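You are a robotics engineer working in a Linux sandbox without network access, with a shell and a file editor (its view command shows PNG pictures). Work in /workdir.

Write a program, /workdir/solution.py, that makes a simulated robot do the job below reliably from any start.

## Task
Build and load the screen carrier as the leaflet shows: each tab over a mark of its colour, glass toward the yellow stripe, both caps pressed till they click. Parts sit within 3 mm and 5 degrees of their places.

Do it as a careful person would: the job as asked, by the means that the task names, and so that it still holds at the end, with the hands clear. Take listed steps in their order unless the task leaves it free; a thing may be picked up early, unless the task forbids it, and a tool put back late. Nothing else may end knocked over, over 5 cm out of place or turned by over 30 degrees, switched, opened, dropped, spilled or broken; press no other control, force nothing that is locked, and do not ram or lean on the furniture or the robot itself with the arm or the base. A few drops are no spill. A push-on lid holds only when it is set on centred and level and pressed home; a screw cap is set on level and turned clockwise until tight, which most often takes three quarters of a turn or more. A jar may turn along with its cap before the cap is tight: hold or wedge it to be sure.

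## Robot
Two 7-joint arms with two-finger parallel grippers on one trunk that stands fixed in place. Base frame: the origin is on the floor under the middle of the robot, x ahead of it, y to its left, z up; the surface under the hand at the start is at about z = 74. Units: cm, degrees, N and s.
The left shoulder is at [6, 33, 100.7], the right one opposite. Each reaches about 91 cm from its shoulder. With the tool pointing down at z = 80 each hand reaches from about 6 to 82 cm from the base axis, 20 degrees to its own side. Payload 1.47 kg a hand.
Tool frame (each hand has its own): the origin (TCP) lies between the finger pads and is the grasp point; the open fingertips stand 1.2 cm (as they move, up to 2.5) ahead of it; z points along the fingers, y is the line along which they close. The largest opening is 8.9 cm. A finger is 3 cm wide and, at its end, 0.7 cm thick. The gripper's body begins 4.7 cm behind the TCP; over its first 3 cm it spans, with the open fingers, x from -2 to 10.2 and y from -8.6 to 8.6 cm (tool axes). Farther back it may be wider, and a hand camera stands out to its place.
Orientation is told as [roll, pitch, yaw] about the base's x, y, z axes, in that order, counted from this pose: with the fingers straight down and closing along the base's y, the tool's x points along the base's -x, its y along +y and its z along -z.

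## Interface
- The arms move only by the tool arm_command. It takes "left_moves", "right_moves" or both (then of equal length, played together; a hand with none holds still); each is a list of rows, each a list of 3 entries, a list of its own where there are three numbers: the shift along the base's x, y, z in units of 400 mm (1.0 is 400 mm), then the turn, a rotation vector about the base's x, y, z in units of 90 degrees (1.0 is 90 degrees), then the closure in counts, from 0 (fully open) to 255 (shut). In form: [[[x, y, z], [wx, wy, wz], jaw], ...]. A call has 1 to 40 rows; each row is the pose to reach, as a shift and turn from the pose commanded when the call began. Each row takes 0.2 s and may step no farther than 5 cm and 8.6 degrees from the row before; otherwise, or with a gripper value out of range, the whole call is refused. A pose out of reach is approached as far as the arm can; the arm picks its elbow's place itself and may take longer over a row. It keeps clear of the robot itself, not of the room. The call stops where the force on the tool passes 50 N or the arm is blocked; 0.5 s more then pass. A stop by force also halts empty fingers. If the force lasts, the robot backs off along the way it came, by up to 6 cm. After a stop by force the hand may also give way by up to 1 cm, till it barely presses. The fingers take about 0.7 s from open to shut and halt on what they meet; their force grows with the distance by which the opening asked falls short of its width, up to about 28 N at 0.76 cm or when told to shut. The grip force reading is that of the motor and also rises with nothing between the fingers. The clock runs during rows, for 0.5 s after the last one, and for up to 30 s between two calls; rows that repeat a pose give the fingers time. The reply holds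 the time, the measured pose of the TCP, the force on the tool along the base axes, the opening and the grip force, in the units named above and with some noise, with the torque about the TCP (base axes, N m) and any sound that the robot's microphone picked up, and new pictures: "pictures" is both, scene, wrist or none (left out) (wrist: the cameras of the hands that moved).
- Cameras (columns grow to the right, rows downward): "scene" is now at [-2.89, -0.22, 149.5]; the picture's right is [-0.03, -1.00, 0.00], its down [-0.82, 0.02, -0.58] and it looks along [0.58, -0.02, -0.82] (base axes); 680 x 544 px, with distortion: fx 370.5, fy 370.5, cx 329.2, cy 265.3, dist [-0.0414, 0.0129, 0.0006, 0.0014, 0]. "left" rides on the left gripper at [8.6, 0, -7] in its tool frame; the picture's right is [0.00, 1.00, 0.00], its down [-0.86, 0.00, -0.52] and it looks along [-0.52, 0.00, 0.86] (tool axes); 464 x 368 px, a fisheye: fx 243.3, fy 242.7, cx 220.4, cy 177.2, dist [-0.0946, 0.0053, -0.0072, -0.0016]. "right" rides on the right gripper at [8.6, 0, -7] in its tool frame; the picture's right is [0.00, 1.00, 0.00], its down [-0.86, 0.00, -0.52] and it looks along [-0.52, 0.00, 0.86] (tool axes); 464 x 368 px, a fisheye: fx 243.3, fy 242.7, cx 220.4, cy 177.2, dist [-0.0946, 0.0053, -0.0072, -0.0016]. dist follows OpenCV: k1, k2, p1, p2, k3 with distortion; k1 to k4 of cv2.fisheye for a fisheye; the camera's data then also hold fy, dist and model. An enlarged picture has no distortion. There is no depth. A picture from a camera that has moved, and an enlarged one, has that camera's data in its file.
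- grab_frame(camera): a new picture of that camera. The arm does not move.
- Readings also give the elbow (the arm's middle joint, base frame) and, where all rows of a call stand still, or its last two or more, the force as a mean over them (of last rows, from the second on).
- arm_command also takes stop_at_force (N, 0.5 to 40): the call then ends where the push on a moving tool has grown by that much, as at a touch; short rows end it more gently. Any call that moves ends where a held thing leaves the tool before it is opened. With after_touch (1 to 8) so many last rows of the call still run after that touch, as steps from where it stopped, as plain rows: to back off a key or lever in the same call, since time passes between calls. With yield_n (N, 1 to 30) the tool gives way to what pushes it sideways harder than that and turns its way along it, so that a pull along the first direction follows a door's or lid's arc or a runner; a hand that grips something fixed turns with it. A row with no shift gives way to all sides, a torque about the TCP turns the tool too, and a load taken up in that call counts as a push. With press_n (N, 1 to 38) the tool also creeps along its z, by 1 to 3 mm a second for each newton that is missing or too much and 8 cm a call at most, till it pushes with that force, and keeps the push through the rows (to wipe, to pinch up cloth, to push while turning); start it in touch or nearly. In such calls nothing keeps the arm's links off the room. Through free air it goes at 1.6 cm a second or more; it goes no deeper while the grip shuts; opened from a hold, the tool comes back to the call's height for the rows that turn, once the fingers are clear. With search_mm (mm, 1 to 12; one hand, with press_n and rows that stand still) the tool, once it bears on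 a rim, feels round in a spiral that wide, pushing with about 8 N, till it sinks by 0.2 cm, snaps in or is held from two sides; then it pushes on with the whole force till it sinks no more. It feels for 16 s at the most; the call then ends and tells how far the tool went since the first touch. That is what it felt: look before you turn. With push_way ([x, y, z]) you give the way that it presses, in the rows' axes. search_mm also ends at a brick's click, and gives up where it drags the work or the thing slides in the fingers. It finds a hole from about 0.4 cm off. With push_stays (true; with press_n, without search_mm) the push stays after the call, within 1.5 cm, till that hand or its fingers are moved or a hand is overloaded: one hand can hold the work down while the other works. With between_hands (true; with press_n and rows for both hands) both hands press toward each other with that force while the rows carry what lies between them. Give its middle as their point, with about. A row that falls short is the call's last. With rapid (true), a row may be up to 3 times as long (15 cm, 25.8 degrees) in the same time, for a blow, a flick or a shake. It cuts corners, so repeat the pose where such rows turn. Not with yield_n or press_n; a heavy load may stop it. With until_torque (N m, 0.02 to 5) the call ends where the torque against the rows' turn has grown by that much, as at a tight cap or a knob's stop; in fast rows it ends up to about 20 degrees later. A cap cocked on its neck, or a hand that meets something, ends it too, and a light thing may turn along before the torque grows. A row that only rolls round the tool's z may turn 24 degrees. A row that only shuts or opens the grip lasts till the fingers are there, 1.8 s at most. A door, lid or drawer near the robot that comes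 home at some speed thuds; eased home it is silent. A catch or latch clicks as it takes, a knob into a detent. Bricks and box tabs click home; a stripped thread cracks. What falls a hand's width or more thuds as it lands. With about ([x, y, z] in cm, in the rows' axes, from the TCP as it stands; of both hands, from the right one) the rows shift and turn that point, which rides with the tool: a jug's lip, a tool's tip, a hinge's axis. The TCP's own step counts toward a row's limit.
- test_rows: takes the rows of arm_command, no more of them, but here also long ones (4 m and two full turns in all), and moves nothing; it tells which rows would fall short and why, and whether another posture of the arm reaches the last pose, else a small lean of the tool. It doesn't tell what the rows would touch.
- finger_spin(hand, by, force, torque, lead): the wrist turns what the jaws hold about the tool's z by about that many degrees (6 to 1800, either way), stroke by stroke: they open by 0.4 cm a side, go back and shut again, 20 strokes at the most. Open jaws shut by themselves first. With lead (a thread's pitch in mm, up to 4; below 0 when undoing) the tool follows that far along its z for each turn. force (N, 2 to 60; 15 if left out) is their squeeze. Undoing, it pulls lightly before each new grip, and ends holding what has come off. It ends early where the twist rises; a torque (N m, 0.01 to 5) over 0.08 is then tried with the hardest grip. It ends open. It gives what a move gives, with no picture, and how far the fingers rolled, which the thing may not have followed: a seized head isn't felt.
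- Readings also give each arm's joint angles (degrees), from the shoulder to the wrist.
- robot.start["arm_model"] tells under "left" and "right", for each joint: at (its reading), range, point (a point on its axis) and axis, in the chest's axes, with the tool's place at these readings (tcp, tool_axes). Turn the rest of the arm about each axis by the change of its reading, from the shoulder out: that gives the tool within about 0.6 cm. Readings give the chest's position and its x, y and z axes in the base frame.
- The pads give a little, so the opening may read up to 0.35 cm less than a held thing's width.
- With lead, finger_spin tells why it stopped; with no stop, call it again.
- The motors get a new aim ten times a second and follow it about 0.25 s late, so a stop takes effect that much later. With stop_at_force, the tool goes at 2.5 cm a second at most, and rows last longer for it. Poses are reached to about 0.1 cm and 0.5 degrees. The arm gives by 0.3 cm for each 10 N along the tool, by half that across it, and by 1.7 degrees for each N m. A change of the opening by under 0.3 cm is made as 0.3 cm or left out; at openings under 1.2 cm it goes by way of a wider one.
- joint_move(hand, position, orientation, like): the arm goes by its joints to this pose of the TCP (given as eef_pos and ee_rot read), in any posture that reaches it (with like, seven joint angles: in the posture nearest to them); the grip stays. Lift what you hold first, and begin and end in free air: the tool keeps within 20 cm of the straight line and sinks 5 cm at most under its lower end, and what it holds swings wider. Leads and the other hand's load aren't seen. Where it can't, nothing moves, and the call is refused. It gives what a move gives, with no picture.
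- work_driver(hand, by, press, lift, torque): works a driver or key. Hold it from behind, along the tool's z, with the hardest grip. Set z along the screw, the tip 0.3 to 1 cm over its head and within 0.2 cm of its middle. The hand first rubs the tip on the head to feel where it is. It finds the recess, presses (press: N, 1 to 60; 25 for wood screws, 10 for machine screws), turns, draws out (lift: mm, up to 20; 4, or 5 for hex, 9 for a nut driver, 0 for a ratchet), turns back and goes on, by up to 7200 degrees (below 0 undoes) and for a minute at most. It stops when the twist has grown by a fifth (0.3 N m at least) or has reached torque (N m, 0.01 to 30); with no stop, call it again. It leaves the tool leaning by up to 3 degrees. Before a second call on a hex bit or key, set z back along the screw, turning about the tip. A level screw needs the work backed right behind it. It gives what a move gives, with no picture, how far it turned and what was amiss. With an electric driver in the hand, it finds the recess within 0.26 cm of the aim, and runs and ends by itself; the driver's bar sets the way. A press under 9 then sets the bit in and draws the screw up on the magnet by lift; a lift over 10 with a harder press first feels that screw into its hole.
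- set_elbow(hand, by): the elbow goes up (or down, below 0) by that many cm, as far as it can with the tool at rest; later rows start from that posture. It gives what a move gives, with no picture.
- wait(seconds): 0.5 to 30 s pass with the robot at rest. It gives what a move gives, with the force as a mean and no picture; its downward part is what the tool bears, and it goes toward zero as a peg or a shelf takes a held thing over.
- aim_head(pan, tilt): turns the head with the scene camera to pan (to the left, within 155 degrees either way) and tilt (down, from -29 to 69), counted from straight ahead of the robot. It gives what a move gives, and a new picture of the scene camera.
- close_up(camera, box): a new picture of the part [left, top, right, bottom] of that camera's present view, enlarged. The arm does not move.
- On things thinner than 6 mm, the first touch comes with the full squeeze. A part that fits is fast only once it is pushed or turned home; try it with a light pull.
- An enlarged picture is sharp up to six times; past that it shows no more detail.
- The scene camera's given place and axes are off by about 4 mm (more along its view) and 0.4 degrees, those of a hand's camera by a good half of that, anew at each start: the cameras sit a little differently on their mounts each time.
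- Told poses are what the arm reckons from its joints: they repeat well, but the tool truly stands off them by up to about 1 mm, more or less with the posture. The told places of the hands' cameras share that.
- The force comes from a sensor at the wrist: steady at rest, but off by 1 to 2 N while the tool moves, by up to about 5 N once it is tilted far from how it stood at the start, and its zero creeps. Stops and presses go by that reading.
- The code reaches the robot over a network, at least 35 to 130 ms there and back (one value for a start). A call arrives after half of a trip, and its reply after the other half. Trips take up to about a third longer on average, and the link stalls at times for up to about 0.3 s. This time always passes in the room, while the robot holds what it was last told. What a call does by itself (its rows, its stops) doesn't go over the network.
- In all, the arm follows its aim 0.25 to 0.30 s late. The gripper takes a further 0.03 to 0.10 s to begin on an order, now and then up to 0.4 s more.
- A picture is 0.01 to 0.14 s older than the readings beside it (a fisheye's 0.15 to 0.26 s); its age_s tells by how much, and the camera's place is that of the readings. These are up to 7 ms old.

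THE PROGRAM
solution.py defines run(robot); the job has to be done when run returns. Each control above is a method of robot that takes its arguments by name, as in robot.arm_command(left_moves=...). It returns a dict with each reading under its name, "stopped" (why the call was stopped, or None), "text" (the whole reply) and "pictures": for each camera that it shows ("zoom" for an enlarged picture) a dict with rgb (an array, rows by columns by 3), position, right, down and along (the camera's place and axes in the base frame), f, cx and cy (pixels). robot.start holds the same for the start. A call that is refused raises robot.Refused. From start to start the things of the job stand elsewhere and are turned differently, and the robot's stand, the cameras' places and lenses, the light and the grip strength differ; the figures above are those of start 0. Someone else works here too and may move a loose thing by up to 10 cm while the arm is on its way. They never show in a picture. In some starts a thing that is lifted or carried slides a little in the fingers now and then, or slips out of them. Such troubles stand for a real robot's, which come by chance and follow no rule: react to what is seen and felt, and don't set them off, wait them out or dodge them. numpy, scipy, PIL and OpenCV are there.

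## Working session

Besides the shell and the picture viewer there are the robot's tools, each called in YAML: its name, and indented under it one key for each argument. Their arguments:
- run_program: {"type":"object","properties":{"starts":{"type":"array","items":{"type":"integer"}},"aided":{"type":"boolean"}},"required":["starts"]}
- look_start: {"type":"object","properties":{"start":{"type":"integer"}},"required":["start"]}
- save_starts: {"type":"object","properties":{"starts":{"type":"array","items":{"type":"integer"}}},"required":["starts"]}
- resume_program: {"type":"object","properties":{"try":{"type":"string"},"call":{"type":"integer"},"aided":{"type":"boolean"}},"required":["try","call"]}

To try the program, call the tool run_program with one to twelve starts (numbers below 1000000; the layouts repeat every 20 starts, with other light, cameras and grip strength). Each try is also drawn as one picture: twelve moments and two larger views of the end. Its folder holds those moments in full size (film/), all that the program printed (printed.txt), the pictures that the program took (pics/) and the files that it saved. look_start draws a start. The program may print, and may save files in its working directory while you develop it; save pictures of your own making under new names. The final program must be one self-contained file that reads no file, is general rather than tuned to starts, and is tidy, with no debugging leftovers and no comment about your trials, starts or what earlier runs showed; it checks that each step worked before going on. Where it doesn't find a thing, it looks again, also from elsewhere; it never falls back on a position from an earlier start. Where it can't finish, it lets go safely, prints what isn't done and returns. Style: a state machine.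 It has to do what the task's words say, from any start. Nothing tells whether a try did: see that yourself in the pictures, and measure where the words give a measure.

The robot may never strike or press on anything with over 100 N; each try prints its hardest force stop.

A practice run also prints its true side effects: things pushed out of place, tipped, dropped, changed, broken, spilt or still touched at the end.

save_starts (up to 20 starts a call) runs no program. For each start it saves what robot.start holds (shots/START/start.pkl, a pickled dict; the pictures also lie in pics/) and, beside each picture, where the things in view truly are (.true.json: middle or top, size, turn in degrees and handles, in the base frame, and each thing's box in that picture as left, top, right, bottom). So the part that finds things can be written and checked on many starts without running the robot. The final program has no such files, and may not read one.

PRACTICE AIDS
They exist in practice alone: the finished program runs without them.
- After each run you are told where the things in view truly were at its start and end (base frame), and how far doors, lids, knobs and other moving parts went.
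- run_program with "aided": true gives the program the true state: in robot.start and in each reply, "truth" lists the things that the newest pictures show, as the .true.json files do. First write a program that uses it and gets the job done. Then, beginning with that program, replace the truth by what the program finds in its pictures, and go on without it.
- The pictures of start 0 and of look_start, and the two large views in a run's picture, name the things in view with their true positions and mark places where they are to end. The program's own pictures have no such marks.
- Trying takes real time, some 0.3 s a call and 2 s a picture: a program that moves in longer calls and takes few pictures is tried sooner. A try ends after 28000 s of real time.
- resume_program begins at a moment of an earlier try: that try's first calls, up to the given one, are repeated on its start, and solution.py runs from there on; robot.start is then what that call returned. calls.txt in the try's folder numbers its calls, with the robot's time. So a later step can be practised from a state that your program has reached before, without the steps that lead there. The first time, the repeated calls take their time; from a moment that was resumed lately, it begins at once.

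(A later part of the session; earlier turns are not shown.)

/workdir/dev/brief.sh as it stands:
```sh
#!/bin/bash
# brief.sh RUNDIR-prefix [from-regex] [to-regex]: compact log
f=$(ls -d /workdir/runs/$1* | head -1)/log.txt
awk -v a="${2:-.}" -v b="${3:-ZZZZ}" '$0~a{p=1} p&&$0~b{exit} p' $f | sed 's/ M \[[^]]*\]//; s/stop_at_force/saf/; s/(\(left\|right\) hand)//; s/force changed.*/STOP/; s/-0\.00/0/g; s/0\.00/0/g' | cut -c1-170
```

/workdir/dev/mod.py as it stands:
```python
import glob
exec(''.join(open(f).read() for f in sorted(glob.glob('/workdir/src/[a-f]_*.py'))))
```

View /workdir/view/a.png

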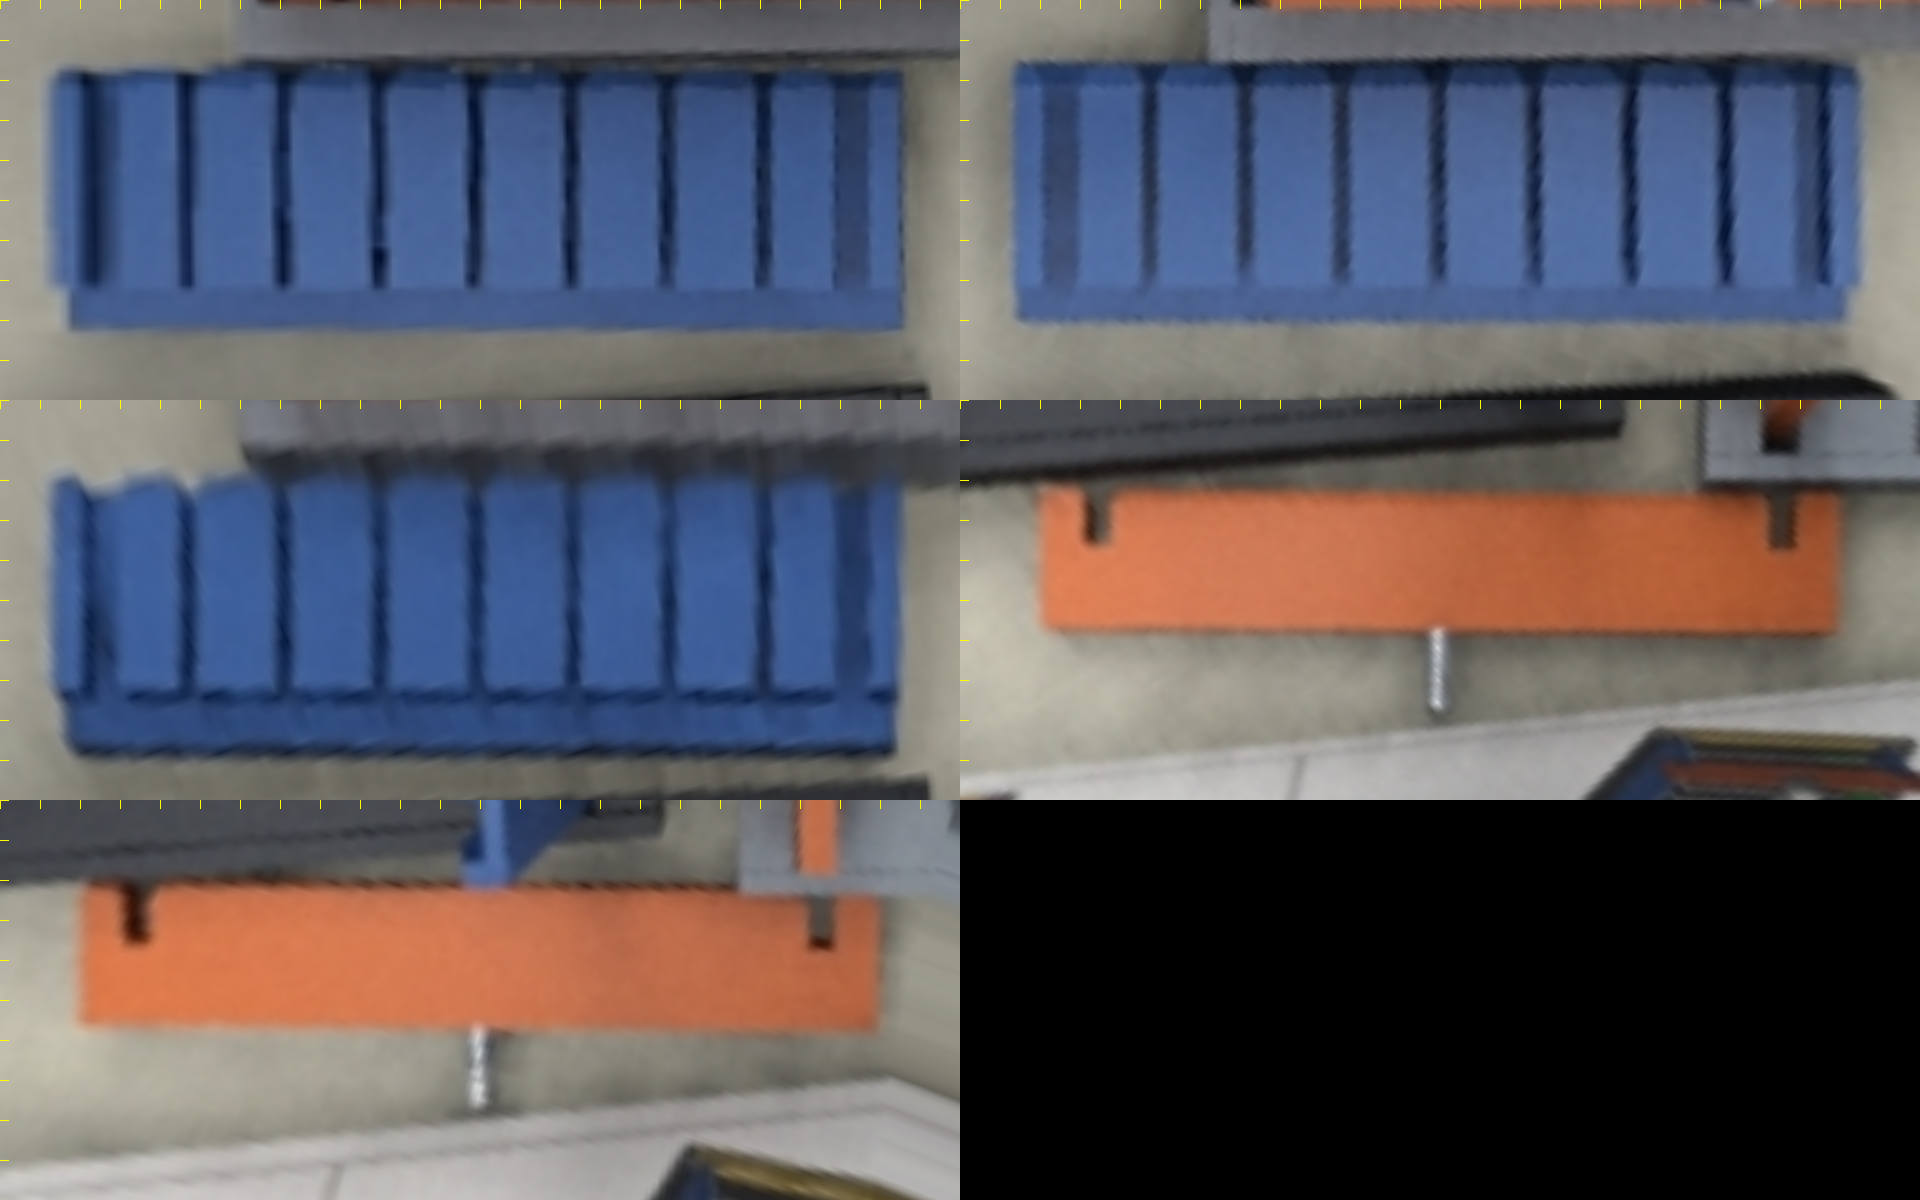

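run_program:
  starts: [0,1,2,5,6,8,9,13,15,17,18,19]
  aided: true

```text
start 0: the program ran to its end; ended at 386 s after 219 calls; force stops 0; side effects: none; picture: runs/021_start0/film.png
truly, at the start (base frame, cm): carrier base middle [49.6, -5.1, 74.8], turned -83.0 degrees; ribbed side panel middle [45.8, 22.2, 77.8], turned -87.0 degrees; notched cross rail middle [46.2, 15.0, 77.3], turned 3.0 degrees; ribbed side panel middle [46.0, 18.5, 77.8], turned -87.0 degrees; notched cross rail middle [46.4, 11.2, 77.3], turned 3.0 degrees; keeper bar middle [54.6, 35.8, 74.5], turned 98.0 degrees; green-tabbed screen middle [52.2, -28.6, 78.9], turned -91.0 degrees; green-tabbed screen middle [43.5, -28.5, 78.9], turned -91.0 degrees; green-tabbed screen middle [58.0, -28.7, 78.9], turned 89.0 degrees; purple-tabbed screen middle [40.6, -28.5, 79.0], turned -91.0 degrees; purple-tabbed screen middle [49.3, -28.6, 79.0], turned 89.0 degrees; red-tabbed screen middle [46.4, -28.5, 79.1], turned -91.0 degrees; red-tabbed screen middle [55.1, -28.6, 79.1], turned -91.0 degrees; locking cap middle [59.6, -42.6, 74.8], turned -136.0 degrees; locking cap middle [66.4, -28.7, 74.8], turned 134.0 degrees; slotted screen holder middle [49.3, -28.6, 75.1], turned -91.0 degrees
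truly, at the end (base frame, cm): carrier base middle [49.5, -5.1, 74.8], turned -83.0 degrees; ribbed side panel middle [50.6, -13.3, 77.9], turned 97.0 degrees; notched cross rail middle [58.9, -3.9, 82.6], turned 97.0 degrees; ribbed side panel middle [48.5, 3.2, 77.9], turned -83.0 degrees; notched cross rail middle [40.2, -6.2, 82.6], turned -83.0 degrees; keeper bar middle [54.6, 35.8, 74.5], turned 98.0 degrees; green-tabbed screen middle [47.5, -21.5, 79.0], turned -86.0 degrees; green-tabbed screen middle [43.2, -28.5, 78.9], turned -91.0 degrees; green-tabbed screen middle [47.2, -5.3, 79.9], turned -83.0 degrees; purple-tabbed screen middle [49.5, -5.1, 80.0], turned -83.0 degrees; purple-tabbed screen middle [51.9, -4.8, 80.0], turned -82.0 degrees; red-tabbed screen middle [54.3, -4.4, 80.1], turned -83.0 degrees; red-tabbed screen middle [56.7, -4.1, 80.1], turned -83.0 degrees; locking cap middle [59.6, -42.6, 74.8], turned -136.0 degrees; locking cap middle [66.4, -28.7, 74.8], turned 134.0 degrees; slotted screen holder middle [49.3, -28.6, 75.1], turned -91.0 degrees
again: 4 the red screen does not go in
again: 4 the red screen does not go in
inject 9 7 15
Stopped because the green screen slips from the fingers. Not done: green screen, green screen, keeper bar, cap, cap

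start 1: the program ran to its end; ended at 234 s after 119 calls; force stops 0; side effects: none; picture: runs/021_start1/film.png
truly, at the start (base frame, cm): carrier base middle [58.9, -8.3, 74.8], turned -88.0 degrees; ribbed side panel middle [56.6, 21.9, 77.8], turned -86.0 degrees; notched cross rail middle [57.1, 14.7, 77.3], turned 4.0 degrees; ribbed side panel middle [56.8, 18.2, 77.8], turned -86.0 degrees; notched cross rail middle [57.3, 10.9, 77.3], turned 4.0 degrees; keeper bar middle [53.1, 35.7, 74.5], turned -102.0 degrees; green-tabbed screen middle [55.9, -30.9, 78.9], turned -87.0 degrees; green-tabbed screen middle [47.2, -31.4, 78.9], turned -87.0 degrees; green-tabbed screen middle [61.6, -30.5, 78.9], turned 93.0 degrees; purple-tabbed screen middle [44.3, -31.6, 79.0], turned -87.0 degrees; purple-tabbed screen middle [53.0, -31.1, 79.0], turned 93.0 degrees; red-tabbed screen middle [50.1, -31.2, 79.1], turned -87.0 degrees; red-tabbed screen middle [58.8, -30.7, 79.1], turned -87.0 degrees; locking cap middle [41.1, -48.4, 74.8], turned 167.0 degrees; locking cap middle [56.8, -44.7, 74.8], turned -163.0 degrees; slotted screen holder middle [53.0, -31.1, 75.1], turned -87.0 degrees
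truly, at the end (base frame, cm): carrier base middle [58.9, -8.3, 74.8], turned -88.0 degrees; ribbed side panel middle [58.5, 0.0, 77.9], turned -88.0 degrees; notched cross rail middle [68.3, -8.0, 82.6], turned 92.0 degrees; ribbed side panel middle [59.2, -16.7, 77.9], turned 92.0 degrees; notched cross rail middle [49.5, -8.8, 82.6], turned -87.0 degrees; keeper bar middle [53.1, 35.7, 74.5], turned -102.0 degrees; green-tabbed screen middle [55.9, -30.9, 78.9], turned -87.0 degrees; green-tabbed screen middle [47.2, -31.4, 78.9], turned -87.0 degrees; green-tabbed screen middle [61.6, -30.5, 78.9], turned 93.0 degrees; purple-tabbed screen middle [44.3, -31.6, 79.0], turned -87.0 degrees; purple-tabbed screen middle [53.0, -31.1, 79.0], turned 93.0 degrees; red-tabbed screen middle [50.1, -31.2, 79.1], turned -87.0 degrees; red-tabbed screen middle [59.2, -30.2, 80.7], turned -87.0 degrees; locking cap middle [41.1, -48.4, 74.8], turned 167.0 degrees; locking cap middle [56.8, -44.7, 74.8], turned -163.0 degrees; slotted screen holder middle [53.0, -31.1, 75.1], turned -87.0 degrees
inject 4 4 14
Stopped because the red screen slips from the fingers. Not done: red screen, red screen, purple screen, purple screen, green screen, green screen, green screen, keeper bar, cap, cap

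start 2: the program ran to its end; ended at 314 s after 172 calls; force stops 0; side effects: none; picture: runs/021_start2/film.png
truly, at the start (base frame, cm): carrier base middle [58.1, 4.1, 74.8], turned 91.0 degrees; ribbed side panel middle [64.3, 36.2, 77.8], turned -92.0 degrees; notched cross rail middle [64.1, 29.0, 77.3], turned -2.0 degrees; ribbed side panel middle [64.2, 32.4, 77.8], turned -92.0 degrees; notched cross rail middle [64.0, 25.2, 77.3], turned -2.0 degrees; keeper bar middle [74.9, 54.3, 74.5], turned -49.0 degrees; green-tabbed screen middle [62.7, -18.0, 78.9], turned -91.0 degrees; green-tabbed screen middle [54.0, -17.8, 78.9], turned -91.0 degrees; green-tabbed screen middle [68.5, -18.2, 78.9], turned 89.0 degrees; purple-tabbed screen middle [51.1, -17.8, 79.0], turned -91.0 degrees; purple-tabbed screen middle [59.8, -18.0, 79.0], turned 89.0 degrees; red-tabbed screen middle [56.9, -17.9, 79.1], turned -91.0 degrees; red-tabbed screen middle [65.6, -18.1, 79.1], turned -91.0 degrees; locking cap middle [48.0, -32.6, 74.8], turned -67.0 degrees; locking cap middle [77.2, -17.8, 74.8], turned 41.0 degrees; slotted panel holder middle [64.2, 30.9, 74.7], turned -92.0 degrees
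truly, at the end (base frame, cm): carrier base middle [58.1, 4.1, 74.8], turned 91.0 degrees; ribbed side panel middle [58.2, -4.3, 77.9], turned 91.0 degrees; notched cross rail middle [48.7, 3.9, 82.6], turned -89.0 degrees; ribbed side panel middle [58.0, 12.4, 77.9], turned -89.0 degrees; notched cross rail middle [67.5, 4.2, 82.6], turned -89.0 degrees; keeper bar middle [74.9, 54.3, 74.5], turned -49.0 degrees; green-tabbed screen middle [62.7, -18.0, 78.9], turned -91.0 degrees; green-tabbed screen middle [54.0, -17.8, 78.9], turned -91.0 degrees; green-tabbed screen middle [68.5, -18.2, 78.9], turned 89.0 degrees; purple-tabbed screen middle [51.4, -17.7, 79.0], turned -91.0 degrees; purple-tabbed screen middle [59.8, -18.0, 79.0], turned 89.0 degrees; red-tabbed screen middle [53.3, 4.1, 80.1], turned 91.0 degrees; red-tabbed screen middle [50.9, 4.0, 80.1], turned 91.0 degrees; locking cap middle [48.0, -32.6, 74.8], turned -67.0 degrees; locking cap middle [77.2, -17.8, 74.8], turned 41.0 degrees
again: 5 the red screen does not go in
again: 5 the red screen does not go in
again: 5 the red screen does not go in
Stopped because the purple screen slips from the fingers. Not done: purple screen, purple screen, green screen, green screen, green screen, keeper bar, cap, cap

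start 5: the program ran to its end; ended at 259 s after 136 calls; force stops 0; side effects: none; picture: runs/021_start5/film.png
truly, at the start (base frame, cm): carrier base middle [58.6, -1.2, 74.8], turned -103.0 degrees; ribbed side panel middle [57.5, 27.3, 77.8], turned -85.0 degrees; notched cross rail middle [58.2, 20.1, 77.3], turned 5.0 degrees; ribbed side panel middle [57.9, 23.5, 77.8], turned -85.0 degrees; notched cross rail middle [58.5, 16.3, 77.3], turned 5.0 degrees; keeper bar middle [54.9, 36.2, 74.5], turned 97.0 degrees; green-tabbed screen middle [64.8, -28.7, 78.9], turned -97.0 degrees; green-tabbed screen middle [56.1, -27.7, 78.9], turned -97.0 degrees; green-tabbed screen middle [70.5, -29.4, 78.9], turned 83.0 degrees; purple-tabbed screen middle [53.3, -27.3, 79.0], turned -97.0 degrees; purple-tabbed screen middle [61.9, -28.4, 79.0], turned 83.0 degrees; red-tabbed screen middle [59.0, -28.0, 79.1], turned -97.0 degrees; red-tabbed screen middle [67.7, -29.1, 79.1], turned -97.0 degrees; locking cap middle [47.1, -22.4, 74.8], turned 23.0 degrees; locking cap middle [46.5, -30.8, 74.8], turned -77.0 degrees; slotted panel holder middle [58.0, 22.0, 74.7], turned -85.0 degrees
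truly, at the end (base frame, cm): carrier base middle [58.6, -1.3, 74.8], turned -102.0 degrees; ribbed side panel middle [60.4, 6.9, 77.9], turned -102.0 degrees; notched cross rail middle [49.4, 0.8, 82.6], turned 77.0 degrees; ribbed side panel middle [56.8, -9.4, 77.9], turned 77.0 degrees; notched cross rail middle [67.8, -3.3, 82.6], turned 78.0 degrees; keeper bar middle [54.9, 36.2, 74.5], turned 97.0 degrees; green-tabbed screen middle [64.8, -28.7, 78.9], turned -97.0 degrees; green-tabbed screen middle [56.1, -27.7, 78.9], turned -97.0 degrees; green-tabbed screen middle [70.5, -29.4, 78.9], turned 83.0 degrees; purple-tabbed screen middle [53.3, -27.3, 79.0], turned -97.0 degrees; purple-tabbed screen middle [61.9, -28.4, 79.0], turned 83.0 degrees; red-tabbed screen middle [60.1, -18.0, 82.3], turned -97.0 degrees; red-tabbed screen middle [65.6, -2.8, 80.1], turned -103.0 degrees; locking cap middle [47.1, -22.4, 74.8], turned 23.0 degrees; locking cap middle [46.5, -30.8, 74.8], turned -77.0 degrees
DOUBT cross rail
inject 5 8 15
Stopped because the red screen slips from the fingers. Not done: red screen, purple screen, purple screen, green screen, green screen, green screen, keeper bar, cap, cap

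start 6: the program ran to its end; ended at 222 s after 116 calls; force stops 0; side effects: none; picture: runs/021_start6/film.png
truly, at the start (base frame, cm): carrier base middle [55.2, -6.8, 74.8], turned 102.0 degrees; ribbed side panel middle [49.7, 21.3, 77.8], turned -88.0 degrees; notched cross rail middle [50.0, 14.0, 77.3], turned 2.0 degrees; ribbed side panel middle [49.9, 17.5, 77.8], turned -88.0 degrees; notched cross rail middle [50.2, 10.2, 77.3], turned 2.0 degrees; keeper bar middle [55.3, 35.5, 74.5], turned 68.0 degrees; green-tabbed screen middle [62.7, -33.4, 78.9], turned -88.0 degrees; green-tabbed screen middle [54.0, -33.7, 78.9], turned -88.0 degrees; green-tabbed screen middle [68.5, -33.2, 78.9], turned 92.0 degrees; purple-tabbed screen middle [51.1, -33.8, 79.0], turned -88.0 degrees; purple-tabbed screen middle [59.8, -33.5, 79.0], turned 92.0 degrees; red-tabbed screen middle [56.9, -33.6, 79.1], turned -88.0 degrees; red-tabbed screen middle [65.6, -33.3, 79.1], turned -88.0 degrees; locking cap middle [53.8, -57.7, 74.8], turned -48.0 degrees; locking cap middle [45.2, -27.6, 74.8], turned 120.0 degrees; slotted panel holder middle [49.9, 15.9, 74.7], turned -88.0 degrees
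truly, at the end (base frame, cm): carrier base middle [55.2, -6.8, 74.8], turned 102.0 degrees; ribbed side panel middle [53.3, 1.3, 77.9], turned -78.0 degrees; notched cross rail middle [46.0, -8.8, 82.6], turned -78.0 degrees; ribbed side panel middle [57.0, -14.9, 77.9], turned 102.0 degrees; notched cross rail middle [64.3, -4.8, 82.6], turned 102.0 degrees; keeper bar middle [55.3, 35.5, 74.5], turned 68.0 degrees; green-tabbed screen middle [62.4, -33.4, 78.9], turned -88.0 degrees; green-tabbed screen middle [54.0, -33.7, 78.9], turned -88.0 degrees; green-tabbed screen middle [68.7, -33.2, 78.9], turned 92.0 degrees; purple-tabbed screen middle [51.1, -33.8, 79.0], turned -88.0 degrees; purple-tabbed screen middle [59.8, -33.5, 79.0], turned 92.0 degrees; red-tabbed screen middle [56.9, -33.6, 79.1], turned -88.0 degrees; red-tabbed screen middle [66.3, -33.3, 79.6], turned -91.0 degrees; locking cap middle [53.8, -57.7, 74.8], turned -48.0 degrees; locking cap middle [45.2, -27.6, 74.8], turned 120.0 degrees; slotted screen holder middle [59.8, -33.5, 75.1], turned -88.0 degrees
inject 4 7 30
Stopped because the red screen slips from the fingers. Not done: red screen, red screen, purple screen, purple screen, green screen, green screen, green screen, keeper bar, cap, cap

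start 8: the program ran to its end; ended at 212 s after 115 calls; force stops 0; side effects: carrier wall is still touched; picture: runs/021_start8/film.png
truly, at the start (base frame, cm): carrier base middle [67.1, 1.0, 74.8], turned -99.0 degrees; ribbed side panel middle [65.3, 30.8, 77.8], turned -105.0 degrees; notched cross rail middle [63.5, 23.8, 77.3], turned -15.0 degrees; ribbed side panel middle [64.4, 27.1, 77.8], turned -105.0 degrees; notched cross rail middle [62.5, 20.1, 77.3], turned -15.0 degrees; keeper bar middle [67.8, 45.4, 74.5], turned 67.0 degrees; green-tabbed screen middle [69.6, -23.1, 78.9], turned -84.0 degrees; green-tabbed screen middle [60.9, -23.9, 78.9], turned -84.0 degrees; green-tabbed screen middle [75.3, -22.5, 78.9], turned 96.0 degrees; purple-tabbed screen middle [58.0, -24.2, 79.0], turned -84.0 degrees; purple-tabbed screen middle [66.7, -23.4, 79.0], turned 96.0 degrees; red-tabbed screen middle [63.8, -23.7, 79.1], turned -84.0 degrees; red-tabbed screen middle [72.5, -22.8, 79.1], turned -84.0 degrees; locking cap middle [61.4, -41.5, 74.8], turned 20.0 degrees; locking cap middle [50.4, -22.5, 74.8], turned -123.0 degrees; slotted screen holder middle [66.7, -23.4, 75.1], turned -84.0 degrees
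truly, at the end (base frame, cm): carrier base middle [58.3, 2.6, 74.8], turned -98.0 degrees; ribbed side panel middle [59.5, 10.5, 77.9], turned -98.0 degrees; notched cross rail middle [63.5, 23.7, 77.3], turned -15.0 degrees; ribbed side panel middle [57.1, -5.8, 80.1], turned -98.0 degrees; notched cross rail middle [62.5, 20.1, 77.3], turned -15.0 degrees; keeper bar middle [67.8, 45.4, 74.5], turned 67.0 degrees; green-tabbed screen middle [69.6, -23.1, 78.9], turned -84.0 degrees; green-tabbed screen middle [60.9, -23.9, 78.9], turned -84.0 degrees; green-tabbed screen middle [75.3, -22.5, 78.9], turned 96.0 degrees; purple-tabbed screen middle [58.0, -24.2, 79.0], turned -84.0 degrees; purple-tabbed screen middle [66.7, -23.4, 79.0], turned 96.0 degrees; red-tabbed screen middle [63.8, -23.7, 79.1], turned -84.0 degrees; red-tabbed screen middle [72.5, -22.8, 79.1], turned -84.0 degrees; locking cap middle [61.4, -41.5, 74.8], turned 20.0 degrees; locking cap middle [50.4, -22.5, 74.8], turned -123.0 degrees; slotted screen holder middle [66.7, -23.4, 75.1], turned -84.0 degrees
again: 1 the side panel does not go in
again: 1 the side panel does not go in
again: 1 the side panel does not go in
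again: 1 the side panel does not go in
again: 1 the side panel does not go in
again: 1 the side panel does not go in
again: 1 the side panel does not go in
again: 1 the side panel does not go in
Stopped because the side panel does not go in. Not done: side panel, cross rail, cross rail, red screen, red screen, purple screen, purple screen, green screen, green screen, green screen, keeper bar, cap, cap

start 9: the program ran to its end; ended at 342 s after 187 calls; force stops 0; side effects: none; picture: runs/021_start9/film.png
truly, at the start (base frame, cm): carrier base middle [59.2, 5.0, 74.8], turned -91.0 degrees; ribbed side panel middle [62.1, 31.1, 77.8], turned -95.0 degrees; notched cross rail middle [61.5, 23.8, 77.3], turned -5.0 degrees; ribbed side panel middle [61.8, 27.3, 77.8], turned -95.0 degrees; notched cross rail middle [61.2, 20.0, 77.3], turned -5.0 degrees; keeper bar middle [68.7, 49.9, 74.5], turned -31.0 degrees; green-tabbed screen middle [61.7, -20.7, 78.9], turned -104.0 degrees; green-tabbed screen middle [53.2, -18.6, 78.9], turned -104.0 degrees; green-tabbed screen middle [67.3, -22.1, 78.9], turned 76.0 degrees; purple-tabbed screen middle [50.4, -17.9, 79.0], turned -104.0 degrees; purple-tabbed screen middle [58.9, -20.0, 79.0], turned 76.0 degrees; red-tabbed screen middle [56.1, -19.3, 79.1], turned -104.0 degrees; red-tabbed screen middle [64.5, -21.4, 79.1], turned -104.0 degrees; locking cap middle [72.5, -36.8, 74.8], turned -57.0 degrees; locking cap middle [52.8, -36.5, 74.8], turned 26.0 degrees; slotted screen holder middle [58.9, -20.0, 75.1], turned -104.0 degrees
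truly, at the end (base frame, cm): carrier base middle [59.2, 5.0, 74.8], turned -91.0 degrees; ribbed side panel middle [59.4, 13.3, 77.9], turned -91.0 degrees; notched cross rail middle [68.7, 4.8, 82.6], turned 89.0 degrees; ribbed side panel middle [59.2, -3.4, 77.9], turned 89.0 degrees; notched cross rail middle [49.9, 5.0, 82.6], turned 89.0 degrees; keeper bar middle [68.7, 49.9, 74.5], turned -31.0 degrees; green-tabbed screen middle [61.7, -20.7, 78.9], turned -104.0 degrees; green-tabbed screen middle [55.4, 4.3, 80.6], turned -52.0 degrees; green-tabbed screen middle [67.3, -22.1, 78.9], turned 76.0 degrees; purple-tabbed screen middle [61.8, 4.8, 80.0], turned -91.0 degrees; purple-tabbed screen middle [59.4, 4.8, 80.1], turned -91.0 degrees; red-tabbed screen middle [64.2, 5.0, 80.1], turned -91.0 degrees; red-tabbed screen middle [66.5, 4.9, 80.1], turned -91.0 degrees; locking cap middle [72.5, -36.8, 74.8], turned -57.0 degrees; locking cap middle [52.8, -36.5, 74.8], turned 26.0 degrees
DOUBT red screen
inject 8 11 14
Stopped because the green screen slips from the fingers. Not done: green screen, green screen, green screen, keeper bar, cap, cap

start 13: the program ran to its end; ended at 273 s after 157 calls; force stops 0; side effects: none; picture: runs/021_start13/film.png
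truly, at the start (base frame, cm): carrier base middle [49.3, -4.8, 74.8], turned 179.0 degrees; ribbed side panel middle [44.8, 24.7, 77.8], turned -77.0 degrees; notched cross rail middle [46.4, 17.6, 77.3], turned 13.0 degrees; ribbed side panel middle [45.6, 21.0, 77.8], turned -77.0 degrees; notched cross rail middle [47.2, 13.9, 77.3], turned 13.0 degrees; keeper bar middle [44.4, 40.3, 74.5], turned -87.0 degrees; green-tabbed screen middle [43.2, -29.7, 78.9], turned -98.0 degrees; green-tabbed screen middle [34.6, -28.5, 78.9], turned -98.0 degrees; green-tabbed screen middle [49.0, -30.4, 78.9], turned 82.0 degrees; purple-tabbed screen middle [31.7, -28.1, 79.0], turned -98.0 degrees; purple-tabbed screen middle [40.3, -29.3, 79.0], turned 82.0 degrees; red-tabbed screen middle [37.5, -28.9, 79.1], turned -98.0 degrees; red-tabbed screen middle [46.1, -30.0, 79.1], turned -98.0 degrees; locking cap middle [66.5, -29.7, 74.8], turned -114.0 degrees; locking cap middle [46.5, -44.8, 74.8], turned -86.0 degrees; slotted screen holder middle [40.3, -29.3, 75.1], turned -98.0 degrees
truly, at the end (base frame, cm): carrier base middle [49.3, -4.7, 74.8], turned 179.0 degrees; ribbed side panel middle [41.0, -4.6, 77.9], turned -1.0 degrees; notched cross rail middle [49.2, -14.2, 82.6], turned -1.0 degrees; ribbed side panel middle [57.7, -4.8, 77.9], turned 179.0 degrees; notched cross rail middle [49.4, 4.6, 82.6], turned -1.0 degrees; keeper bar middle [44.4, 40.3, 74.5], turned -87.0 degrees; green-tabbed screen middle [43.2, -29.7, 78.9], turned -98.0 degrees; green-tabbed screen middle [34.3, -28.5, 78.9], turned -98.0 degrees; green-tabbed screen middle [49.0, -30.4, 78.9], turned 82.0 degrees; purple-tabbed screen middle [43.4, -19.4, 80.6], turned -136.0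 degrees; purple-tabbed screen middle [40.5, -29.3, 79.0], turned 82.0 degrees; red-tabbed screen middle [49.3, -9.6, 80.1], turned 179.0 degrees; red-tabbed screen middle [49.3, -11.9, 80.1], turned 179.0 degrees; locking cap middle [66.5, -29.7, 74.8], turned -114.0 degrees; locking cap middle [46.5, -44.8, 74.8], turned -86.0 degrees; slotted screen holder middle [40.4, -29.3, 75.1], turned -98.0 degrees
again: 5 the red screen does not go in
inject 6 7 17
Stopped because the purple screen slips from the fingers. Not done: purple screen, purple screen, green screen, green screen, green screen, keeper bar, cap, cap

start 15: the program ran to its end; ended at 334 s after 195 calls; force stops 0; side effects: none; picture: runs/021_start15/film.png
truly, at the start (base frame, cm): carrier base middle [58.6, 4.9, 74.8], turned -92.0 degrees; ribbed side panel middle [56.0, 32.0, 77.8], turned -96.0 degrees; notched cross rail middle [55.2, 24.7, 77.3], turned -6.0 degrees; ribbed side panel middle [55.5, 28.2, 77.8], turned -96.0 degrees; notched cross rail middle [54.8, 21.0, 77.3], turned -6.0 degrees; keeper bar middle [67.4, 49.2, 74.5], turned -1.0 degrees; green-tabbed screen middle [60.0, -19.4, 78.9], turned -103.0 degrees; green-tabbed screen middle [51.6, -17.4, 78.9], turned -103.0 degrees; green-tabbed screen middle [65.7, -20.7, 78.9], turned 77.0 degrees; purple-tabbed screen middle [48.8, -16.7, 79.0], turned -103.0 degrees; purple-tabbed screen middle [57.2, -18.7, 79.0], turned 77.0 degrees; red-tabbed screen middle [54.4, -18.0, 79.1], turned -103.0 degrees; red-tabbed screen middle [62.9, -20.0, 79.1], turned -103.0 degrees; locking cap middle [76.7, -27.2, 74.8], turned 138.0 degrees; locking cap middle [74.8, -35.4, 74.8], turned 163.0 degrees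; slotted panel holder middle [55.4, 26.6, 74.7], turned -96.0 degrees
truly, at the end (base frame, cm): carrier base middle [58.5, 4.8, 74.8], turned -92.0 degrees; ribbed side panel middle [58.7, 13.1, 77.9], turned -92.0 degrees; notched cross rail middle [67.9, 4.5, 82.6], turned 88.0 degrees; ribbed side panel middle [58.2, -3.6, 77.9], turned 88.0 degrees; notched cross rail middle [49.1, 5.0, 82.6], turned 88.0 degrees; keeper bar middle [67.4, 49.2, 74.5], turned -1.0 degrees; green-tabbed screen middle [60.0, -19.4, 78.9], turned -103.0 degrees; green-tabbed screen middle [51.6, -17.4, 78.9], turned -103.0 degrees; green-tabbed screen middle [65.7, -20.7, 78.9], turned 77.0 degrees; purple-tabbed screen middle [60.8, 4.7, 80.0], turned -92.0 degrees; purple-tabbed screen middle [57.8, -5.4, 78.1], turned -2.0 degrees; red-tabbed screen middle [63.2, 4.6, 80.1], turned -92.0 degrees; red-tabbed screen middle [65.6, 4.7, 80.1], turned -92.0 degrees; locking cap middle [76.7, -27.2, 74.8], turned 138.0 degrees; locking cap middle [74.8, -35.4, 74.8], turned 163.0 degrees
again: 0 the side panel does not go in
again: 5 the red screen does not go in
again: 5 the red screen does not go in
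again: 5 the red screen does not go in
inject 7 14 28
Stopped because the purple screen slips from the fingers. Not done: purple screen, green screen, green screen, green screen, keeper bar, cap, cap

start 17: the program ran to its end; ended at 339 s after 188 calls; force stops 0; side effects: none; picture: runs/021_start17/film.png
truly, at the start (base frame, cm): carrier base middle [49.1, 2.0, 74.8], turned 171.0 degrees; ribbed side panel middle [53.3, 32.9, 77.8], turned -90.0 degrees; notched cross rail middle [53.3, 25.6, 77.3], turned 0.0 degrees; ribbed side panel middle [53.3, 29.1, 77.8], turned -90.0 degrees; notched cross rail middle [53.3, 21.8, 77.3], turned 0.0 degrees; keeper bar middle [50.5, 42.8, 74.5], turned -113.0 degrees; green-tabbed screen middle [55.3, -23.6, 78.9], turned -93.0 degrees; green-tabbed screen middle [46.6, -23.1, 78.9], turned -93.0 degrees; green-tabbed screen middle [61.1, -23.9, 78.9], turned 87.0 degrees; purple-tabbed screen middle [43.7, -22.9, 79.0], turned -93.0 degrees; purple-tabbed screen middle [52.4, -23.4, 79.0], turned 87.0 degrees; red-tabbed screen middle [49.5, -23.2, 79.1], turned -93.0 degrees; red-tabbed screen middle [58.2, -23.7, 79.1], turned -93.0 degrees; locking cap middle [64.4, -9.4, 74.8], turned -155.0 degrees; locking cap middle [41.4, -40.9, 74.8], turned 132.0 degrees; slotted screen holder middle [52.4, -23.4, 75.1], turned -93.0 degrees
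truly, at the end (base frame, cm): carrier base middle [49.1, 1.9, 74.8], turned 171.0 degrees; ribbed side panel middle [57.4, 0.7, 77.9], turned 171.0 degrees; notched cross rail middle [47.6, -7.3, 82.6], turned -9.0 degrees; ribbed side panel middle [40.9, 3.3, 77.9], turned -9.0 degrees; notched cross rail middle [50.6, 11.3, 82.6], turned -9.0 degrees; keeper bar middle [50.5, 42.8, 74.5], turned -113.0 degrees; green-tabbed screen middle [55.3, -23.6, 78.9], turned -93.0 degrees; green-tabbed screen middle [47.7, -11.1, 77.5], turned -5.0 degrees; green-tabbed screen middle [61.1, -23.9, 78.9], turned 87.0 degrees; purple-tabbed screen middle [48.7, -0.3, 80.0], turned 171.0 degrees; purple-tabbed screen middle [49.2, 2.1, 80.0], turned 171.0 degrees; red-tabbed screen middle [48.4, -2.7, 80.1], turned 171.0 degrees; red-tabbed screen middle [48.0, -5.1, 80.1], turned 171.0 degrees; locking cap middle [64.4, -9.4, 74.8], turned -155.0 degrees; locking cap middle [41.4, -40.9, 74.8], turned 132.0 degrees; slotted panel holder middle [53.3, 27.6, 74.7], turned -90.0 degrees
inject 8 15 39
Stopped because the green screen slips from the fingers. Not done: green screen, green screen, green screen, keeper bar, cap, cap

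start 18: the program ran to its end; ended at 393 s after 207 calls; force stops 0; side effects: none; picture: runs/021_start18/film.png
truly, at the start (base frame, cm): carrier base middle [53.8, 10.0, 74.8], turned 88.0 degrees; ribbed side panel middle [60.0, 38.5, 77.8], turned -93.0 degrees; notched cross rail middle [59.6, 31.2, 77.3], turned -3.0 degrees; ribbed side panel middle [59.8, 34.7, 77.8], turned -93.0 degrees; notched cross rail middle [59.5, 27.4, 77.3], turned -3.0 degrees; keeper bar middle [54.9, 52.5, 74.5], turned 141.0 degrees; green-tabbed screen middle [63.2, -14.4, 78.9], turned -81.0 degrees; green-tabbed screen middle [54.6, -15.7, 78.9], turned -81.0 degrees; green-tabbed screen middle [68.9, -13.5, 78.9], turned 99.0 degrees; purple-tabbed screen middle [51.7, -16.1, 79.0], turned -81.0 degrees; purple-tabbed screen middle [60.3, -14.8, 79.0], turned 99.0 degrees; red-tabbed screen middle [57.5, -15.2, 79.1], turned -81.0 degrees; red-tabbed screen middle [66.1, -13.9, 79.1], turned -81.0 degrees; locking cap middle [44.7, -9.5, 74.8], turned -151.0 degrees; locking cap middle [56.6, -39.2, 74.8], turned 140.0 degrees; slotted screen holder middle [60.3, -14.8, 75.1], turned -81.0 degrees
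truly, at the end (base frame, cm): carrier base middle [53.8, 10.0, 74.8], turned 89.0 degrees; ribbed side panel middle [53.7, 1.8, 77.9], turned 89.0 degrees; notched cross rail middle [63.3, 10.0, 82.6], turned -91.0 degrees; ribbed side panel middle [54.0, 18.5, 77.9], turned -91.0 degrees; notched cross rail middle [44.4, 10.5, 82.6], turned -91.0 degrees; keeper bar middle [54.9, 52.5, 74.5], turned 141.0 degrees; green-tabbed screen middle [62.8, -13.6, 80.5], turned -72.0 degrees; green-tabbed screen middle [56.3, 10.1, 79.9], turned 89.0 degrees; green-tabbed screen middle [69.0, -13.5, 78.9], turned 99.0 degrees; purple-tabbed screen middle [51.5, 10.2, 80.0], turned 89.0 degrees; purple-tabbed screen middle [53.9, 10.1, 80.0], turned 89.0 degrees; red-tabbed screen middle [49.1, 10.3, 80.1], turned 89.0 degrees; red-tabbed screen middle [46.7, 10.3, 80.1], turned 89.0 degrees; locking cap middle [44.7, -9.5, 74.8], turned -151.0 degrees; locking cap middle [56.6, -39.2, 74.8], turned 140.0 degrees; slotted panel holder middle [59.7, 33.2, 74.7], turned -93.0 degrees
inject 9 5 28
Stopped because the green screen slips from the fingers. Not done: green screen, green screen, keeper bar, cap, cap

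start 19: the program ran to its end; ended at 161 s after 95 calls; force stops 0; side effects: carrier wall is still touched; picture: runs/021_start19/film.png
truly, at the start (base frame, cm): carrier base middle [53.8, -0.8, 74.8], turned 0.0 degrees; ribbed side panel middle [64.1, 28.9, 77.8], turned -98.0 degrees; notched cross rail middle [63.1, 21.7, 77.3], turned -8.0 degrees; ribbed side panel middle [63.6, 25.1, 77.8], turned -98.0 degrees; notched cross rail middle [62.5, 17.9, 77.3], turned -8.0 degrees; keeper bar middle [60.0, 42.3, 74.5], turned 84.0 degrees; green-tabbed screen middle [68.2, -24.1, 78.9], turned -89.0 degrees; green-tabbed screen middle [59.5, -24.3, 78.9], turned -89.0 degrees; green-tabbed screen middle [74.0, -24.0, 78.9], turned 91.0 degrees; purple-tabbed screen middle [56.6, -24.4, 79.0], turned -89.0 degrees; purple-tabbed screen middle [65.3, -24.2, 79.0], turned 91.0 degrees; red-tabbed screen middle [62.4, -24.3, 79.1], turned -89.0 degrees; red-tabbed screen middle [71.1, -24.1, 79.1], turned -89.0 degrees; locking cap middle [69.5, -42.7, 74.8], turned -49.0 degrees; locking cap middle [50.3, -37.2, 74.8], turned 39.0 degrees; slotted panel holder middle [63.3, 23.6, 74.7], turned -98.0 degrees
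truly, at the end (base frame, cm): carrier base middle [53.8, -0.8, 74.8], turned 0.0 degrees; ribbed side panel middle [45.8, -0.8, 77.9], turned 0.0 degrees; notched cross rail middle [63.1, 21.7, 77.3], turned -8.0 degrees; ribbed side panel middle [62.2, -3.8, 80.2], turned 180.0 degrees; notched cross rail middle [62.5, 17.9, 77.3], turned -8.0 degrees; keeper bar middle [60.0, 42.3, 74.5], turned 84.0 degrees; green-tabbed screen middle [68.2, -24.1, 78.9], turned -89.0 degrees; green-tabbed screen middle [59.5, -24.3, 78.9], turned -89.0 degrees; green-tabbed screen middle [74.0, -24.0, 78.9], turned 91.0 degrees; purple-tabbed screen middle [56.6, -24.4, 79.0], turned -89.0 degrees; purple-tabbed screen middle [65.3, -24.2, 79.0], turned 91.0 degrees; red-tabbed screen middle [62.4, -24.3, 79.1], turned -89.0 degrees; red-tabbed screen middle [71.1, -24.1, 79.1], turned -89.0 degrees; locking cap middle [69.5, -42.7, 74.8], turned -49.0 degrees; locking cap middle [50.3, -37.2, 74.8], turned 39.0 degrees; slotted screen holder middle [65.3, -24.2, 75.1], turned -89.0 degrees
again: 1 the side panel does not go in
again: 1 the side panel does not go in
again: 1 the side panel does not go in
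again: 1 the side panel does not go in
again: 1 the side panel does not go in
again: 1 the side panel does not go in
again: 1 the side panel does not go in
again: 1 the side panel does not go in
Stopped because the side panel does not go in. Not done: side panel, cross rail, cross rail, red screen, red screen, purple screen, purple screen, green screen, green screen, green screen, keeper bar, cap, cap
```

```bash
cd /workdir; dev/brief.sh 021_start19 "align side panel step 1" | grep -v "^insert\|^align\|AGAIN" | cut -c1-150 | head -24; echo; dev/brief.sh 021_start8 "align side panel step 1" | grep -v "^insert\|^align\|AGAIN" | cut -c1-150 | head -24
```

```text
    #50 t105 l n21 [62.20 -0.89 82.38] [0.0 -0.1 90.0] F [-0.3 0.2 -1.5] o 1.09 J[12 49 29 74 -25 63 -46]    
      held truth: rel [-2.36 0 -0.05] yaw 0.0 tilt 0
      load moved [-0.01 0.09 0.06 -0.05 0.06 0] truth [-2.35 -0.09 -0.11] 0.0 tilt 0
      fit14 pic51 group sup 1.00 of 177 moved [-0.03 0.10 0 -0.09 0 0] at [53.73 -0.93 74.00 89.75] 
    #52 t107 l n2 [62.19 -1.10 82.62] [0.0 2.1 89.9] F [0.0 0.2 -1.5] o 1.09     
    #53 t109 l n10 [62.20 -0.96 80.97] [0.0 0.4 89.7] F [-0.7 -0.1 0.2] o 1.12 J[12 50 29 75 -25 61 -47]  {'saf': 10.0} row 10 : STOP
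    #54 t111 l n3 [62.12 -0.85 82.65] [0.0 0.1 89.7] F [0.0 0.2 -1.7] o 1.12     
      short 0.57
    #55 t112 l n3 [62.14 -0.97 82.40] [0.0 0.1 89.7] F [0.0 0.3 -1.7] o 1.12     
      held truth: rel [-2.36 -0.06 0.06] yaw 0.3 tilt 3
      load moved [0.12 -0.02 0.04 0 2.57 0] truth [-2.33 -0.05 -0.09] 0.3 tilt 3
      fit15 pic56 group sup 0.99 of 179 moved [0.01 -0.02 0 -0.08 0 0] at [53.74 -0.92 74.00 89.67] 
    #57 t113 l n2 [62.14 -1.18 82.66] [0.0 -0.5 89.7] F [-0.2 0.1 -1.6] o 1.09     
    #58 t114 l n1 [62.14 -1.22 82.50] [0.0 -0.5 89.7] F [-0.1 0.3 -1.3] o 1.09     
    #59 t117 l n10 [62.19 -1.13 80.97] [0.1 -2.1 89.6] F [-0.1 -0.1 0.2] o 1.09 J[14 51 27 72 -26 64 -46]  {'saf': 10.0} row 10 : STOP
    #60 t118 l n3 [62.15 -1.06 82.73] [0.1 -2.7 89.6] F [0.0 0.4 -1.4] o 1.09     
      short 0.61
    #61 t119 l n3 [62.11 -1.06 82.39] [0.1 -2.7 89.6] F [0.0 0.2 -1.2] o 1.09     
      held truth: rel [-2.27 -0.08 0.04] yaw 0.4 tilt 2
      load moved [0.13 0 -0.01 0.05 2.54 0] truth [-2.25 -0.08 -0.05] 0.4 tilt 2
      fit16 pic62 group sup 1.00 of 171 moved [0 0.01 0 0.09 0 0] at [53.73 -0.92 74.00 89.76] 
    #63 t120 l n2 [62.11 -1.14 82.64] [0.1 -3.2 89.6] F [-0.2 0.3 -1.6] o 1.09     
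    #64 t121 l n1 [62.12 -1.03 82.67] [0.1 -3.2 89.6] F [0.0 0.1 -1.6] o 1.09     
    #65 t124 l n10 [62.19 -0.90 80.94] [0.1 -4.8 89.7] F [-0.9 0.8 0.7] o 1.12 J[16 52 26 70 -26 67 -45]  {'saf': 10.0} row 10 : STOP

    #67 t153 l n22 [56.98 -5.63 82.31] [-0.2 0.0 171.5] F [-0.4 -0.3 -1.6] o 1.08 J[39 42 -3 81 2 57 28]    
      held truth: rel [0.11 0.04 -0.01] yaw 0.5 tilt 0
      load moved [0.02 0.01 0.03 -0.21 -0.07 0] truth [0.08 0.03 -0.04] 0.7 tilt 0
      fit15 pic68 group sup 0.96 of 196 moved [0.06 -0.01 0 -0.03 0 0] at [58.26 2.59 74.00 -8.40] 
    #69 t154 l n2 [56.76 -5.66 82.60] [0.1 -2.2 172.0] F [0.0 -0.4 -1.3] o 1.08     
    #70 t157 l n10 [57.27 -5.75 81.49] [0.3 -0.1 172.1] F [-0.4 -0.1 -0.3] o 1.08 J[39 43 -2 80 2 57 28]  {'saf': 10.0} row 10 : STOP
    #71 t158 l n3 [57.26 -5.76 82.66] [0.3 -0.2 172.1] F [-0.1 -0.6 -1.3] o 1.08     
      short 1.09
    #72 t160 l n3 [57.04 -5.75 82.39] [0.5 2.2 172.1] F [0.0 -0.2 -1.3] o 1.08     
    #73 t161 l n3 [56.96 -5.66 82.29] [-0.2 0.0 171.6] F [0.2 -0.6 -1.1] o 1.08     
      held truth: rel [0.01 -0.05 -0.02] yaw 0.6 tilt 0
      load moved [-0.01 0.01 0.02 -0.09 -0.28 0] truth [0.01 -0.06 -0.05] 0.7 tilt 0
      fit16 pic74 group sup 0.95 of 196 moved [0 0 0 0.07 0 0] at [58.26 2.59 74.00 -8.33] 
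    #75 t162 l n2 [56.76 -5.66 82.60] [0.1 -2.1 172.1] F [-0.2 -0.1 -1.0] o 1.08     
    #76 t163 l n1 [56.86 -5.64 82.56] [0.1 -2.1 172.1] F [-0.1 -0.4 -1.7] o 1.08     
    #77 t166 l n10 [57.29 -5.82 81.50] [0.1 -0.9 172.1] F [-0.1 -0.2 -0.1] o 1.08 J[39 44 -2 79 2 58 28]  {'saf': 10.0} row 8 : STOP
    #78 t167 l n3 [57.33 -5.86 82.69] [0.1 -1.0 172.1] F [0.0 -0.3 -1.3] o 1.08     
      short 1.13
    #79 t168 l n3 [56.99 -5.82 82.35] [-0.2 1.5 172.1] F [0.1 -0.2 -1.4] o 1.08     
      held truth: rel [0 0.01 -0.01] yaw 0.2 tilt 2
      load moved [-0.03 0 0 0.03 -0.52 0] truth [0 0.01 -0.01] 0.2 tilt 2
      fit17 pic80 group sup 0.96 of 198 moved [0.03 0.01 0 -0.07 0 0] at [58.29 2.59 74.00 -8.40] 
    #81 t170 l n2 [57.08 -5.82 82.60] [0.1 -1.2 172.1] F [-0.4 -0.3 -1.9] o 1.08     
    #82 t170 l n1 [57.11 -5.71 82.66] [-0.3 -2.9 172.1] F [-0.3 -0.2 -1.2] o 1.08     
```

```bash
cd /workdir && dev/brief.sh 021_start19 "choose side panel step 1" "align side" | cut -c1-150; dev/brief.sh 021_start8 "align side panel step 1" | grep  "short\|n10\|n9\|n11" | cut -c1-150; dev/brief.sh 021_start8 "align side panel step 0" "choose" | grep  "short\|n10\|sup" | cut -c1-150; python dev/ov.py 021_start8 15,17 1.6 2
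```

```text
choose side panel step 1
      plan left 0.0 [0.0 0.0 -0.7 0.0 0.0 0.0] [0.0 0.0 -0.7 0.0 0.0 0.0]
find_part side panel step 1
    #43 t92 l n18 [62.55 26.40 89.20] [0.1 -0.1 160.2] F [-0.1 0.2 -0.3] o 8.84 J[-8 24 17 99 -8 58 -8]    
      search pic44 side panel 0.3s 0.46[61.4 25.6 166.0]
      fit13 pic44 side panel sup 0.77 of 98 moved [0.13 0.26 0 5.89 0 0] at [61.21 25.38 81.10 171.89] truth [-2.41 -0.06 0] 0.1 tilt 1
grasp side panel step 1
    #45 t94 l n2 [62.55 26.40 89.21] [0.1 -0.1 159.9] F [0.1 0.2 -0.4] o 2.35     
    #46 t96 l n7 [61.16 25.31 84.57] [0.1 -0.1 171.9] F [0.0 0.1 -0.4] o 2.31     
    #47 t98 l n9 [61.17 25.34 80.33] [0.1 -0.1 171.9] F [0.2 0.5 -0.5] o 2.31   {'saf': 6.0}  
    #48 t99 l n2 [61.16 25.39 80.43] [0.0 -0.1 171.9] F [-0.1 1.8 0.0] o 1.09     
    #49 t101 l n3 [61.17 25.30 82.41] [0.1 -0.1 171.9] F [-0.2 0.3 -1.6] o 1.09     
    #70 t157 l n10 [57.27 -5.75 81.49] [0.3 -0.1 172.1] F [-0.4 -0.1 -0.3] o 1.08 J[39 43 -2 80 2 57 28]  {'saf': 10.0} row 10 : STOP
      short 1.09
    #77 t166 l n10 [57.29 -5.82 81.50] [0.1 -0.9 172.1] F [-0.1 -0.2 -0.1] o 1.08 J[39 44 -2 79 2 58 28]  {'saf': 10.0} row 8 : STOP
      short 1.13
    #83 t172 l n10 [57.45 -5.90 81.70] [-0.3 -2.8 172.3] F [-0.1 -0.1 -0.4] o 1.12 J[38 46 -2 75 3 62 28]  {'saf': 10.0} row 7 : STOP
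      short 1.32
    #89 t180 l n10 [57.05 -5.66 81.46] [-0.1 -1.5 171.7] F [0.4 0.0 0.2] o 1.08 J[38 44 -2 79 2 59 27]  {'saf': 10.0} row 10 : STOP
      short 1.09
    #96 t189 l n10 [57.22 -5.58 81.47] [-0.3 -1.8 172.2] F [-0.8 0.0 0.8] o 1.08 J[38 44 -2 78 2 60 28]  {'saf': 10.0} row 10 : STOP
      short 1.12
    #102 t197 l n10 [57.02 -6.09 80.89] [0.2 -1.4 171.9] F [-2.6 -1.3 -0.1] o 1.08 J[38 44 -1 79 2 58 28]  {'saf': 10.0} row 10 : STOP
      short 0.55
    #108 t204 l n10 [57.54 -5.96 81.62] [-0.2 -5.5 172.0] F [-0.3 -0.3 -1.6] o 1.12 J[37 48 -1 70 3 67 27]  {'saf': 10.0} row 6 : STOP
      short 1.28
    #114 t211 l n10 [57.18 -5.71 81.44] [0.2 -4.5 172.1] F [0.0 0.1 -0.2] o 1.08 J[37 46 -1 74 3 64 27]  {'saf': 10.0} row 10 : STOP
      fit11 pic52 group sup 0.95 of 171 moved [-0.05 -0.05 0 0.06 0 0] at [58.24 2.57 74.00 -8.54] 
    #54 t131 l n10 [59.39 10.82 80.44] [0.0 0.2 171.9] F [-2.0 1.1 5.8] o 1.08 J[28 32 -6 102 4 47 12]  {'saf': 10.0}  
      short 0.11
      fit12 pic59 group sup 0.92 of 273 moved [-0.04 0.03 0 0.17 0 0] at [58.21 2.61 74.00 -8.37] 
      panel sup 0.99 of 68 off [-0.05 0.58] truth [-0.08 -0.23 0.07] tilt 6
      fit13 pic59 side panel sup 0.99 of 68 moved [-0.01 0 0.02 -0.02 -0.22 0] at [59.40 10.29 81.15 171.55] truth [-0.08 -0.23 0.05] 0.4 tilt 6
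```

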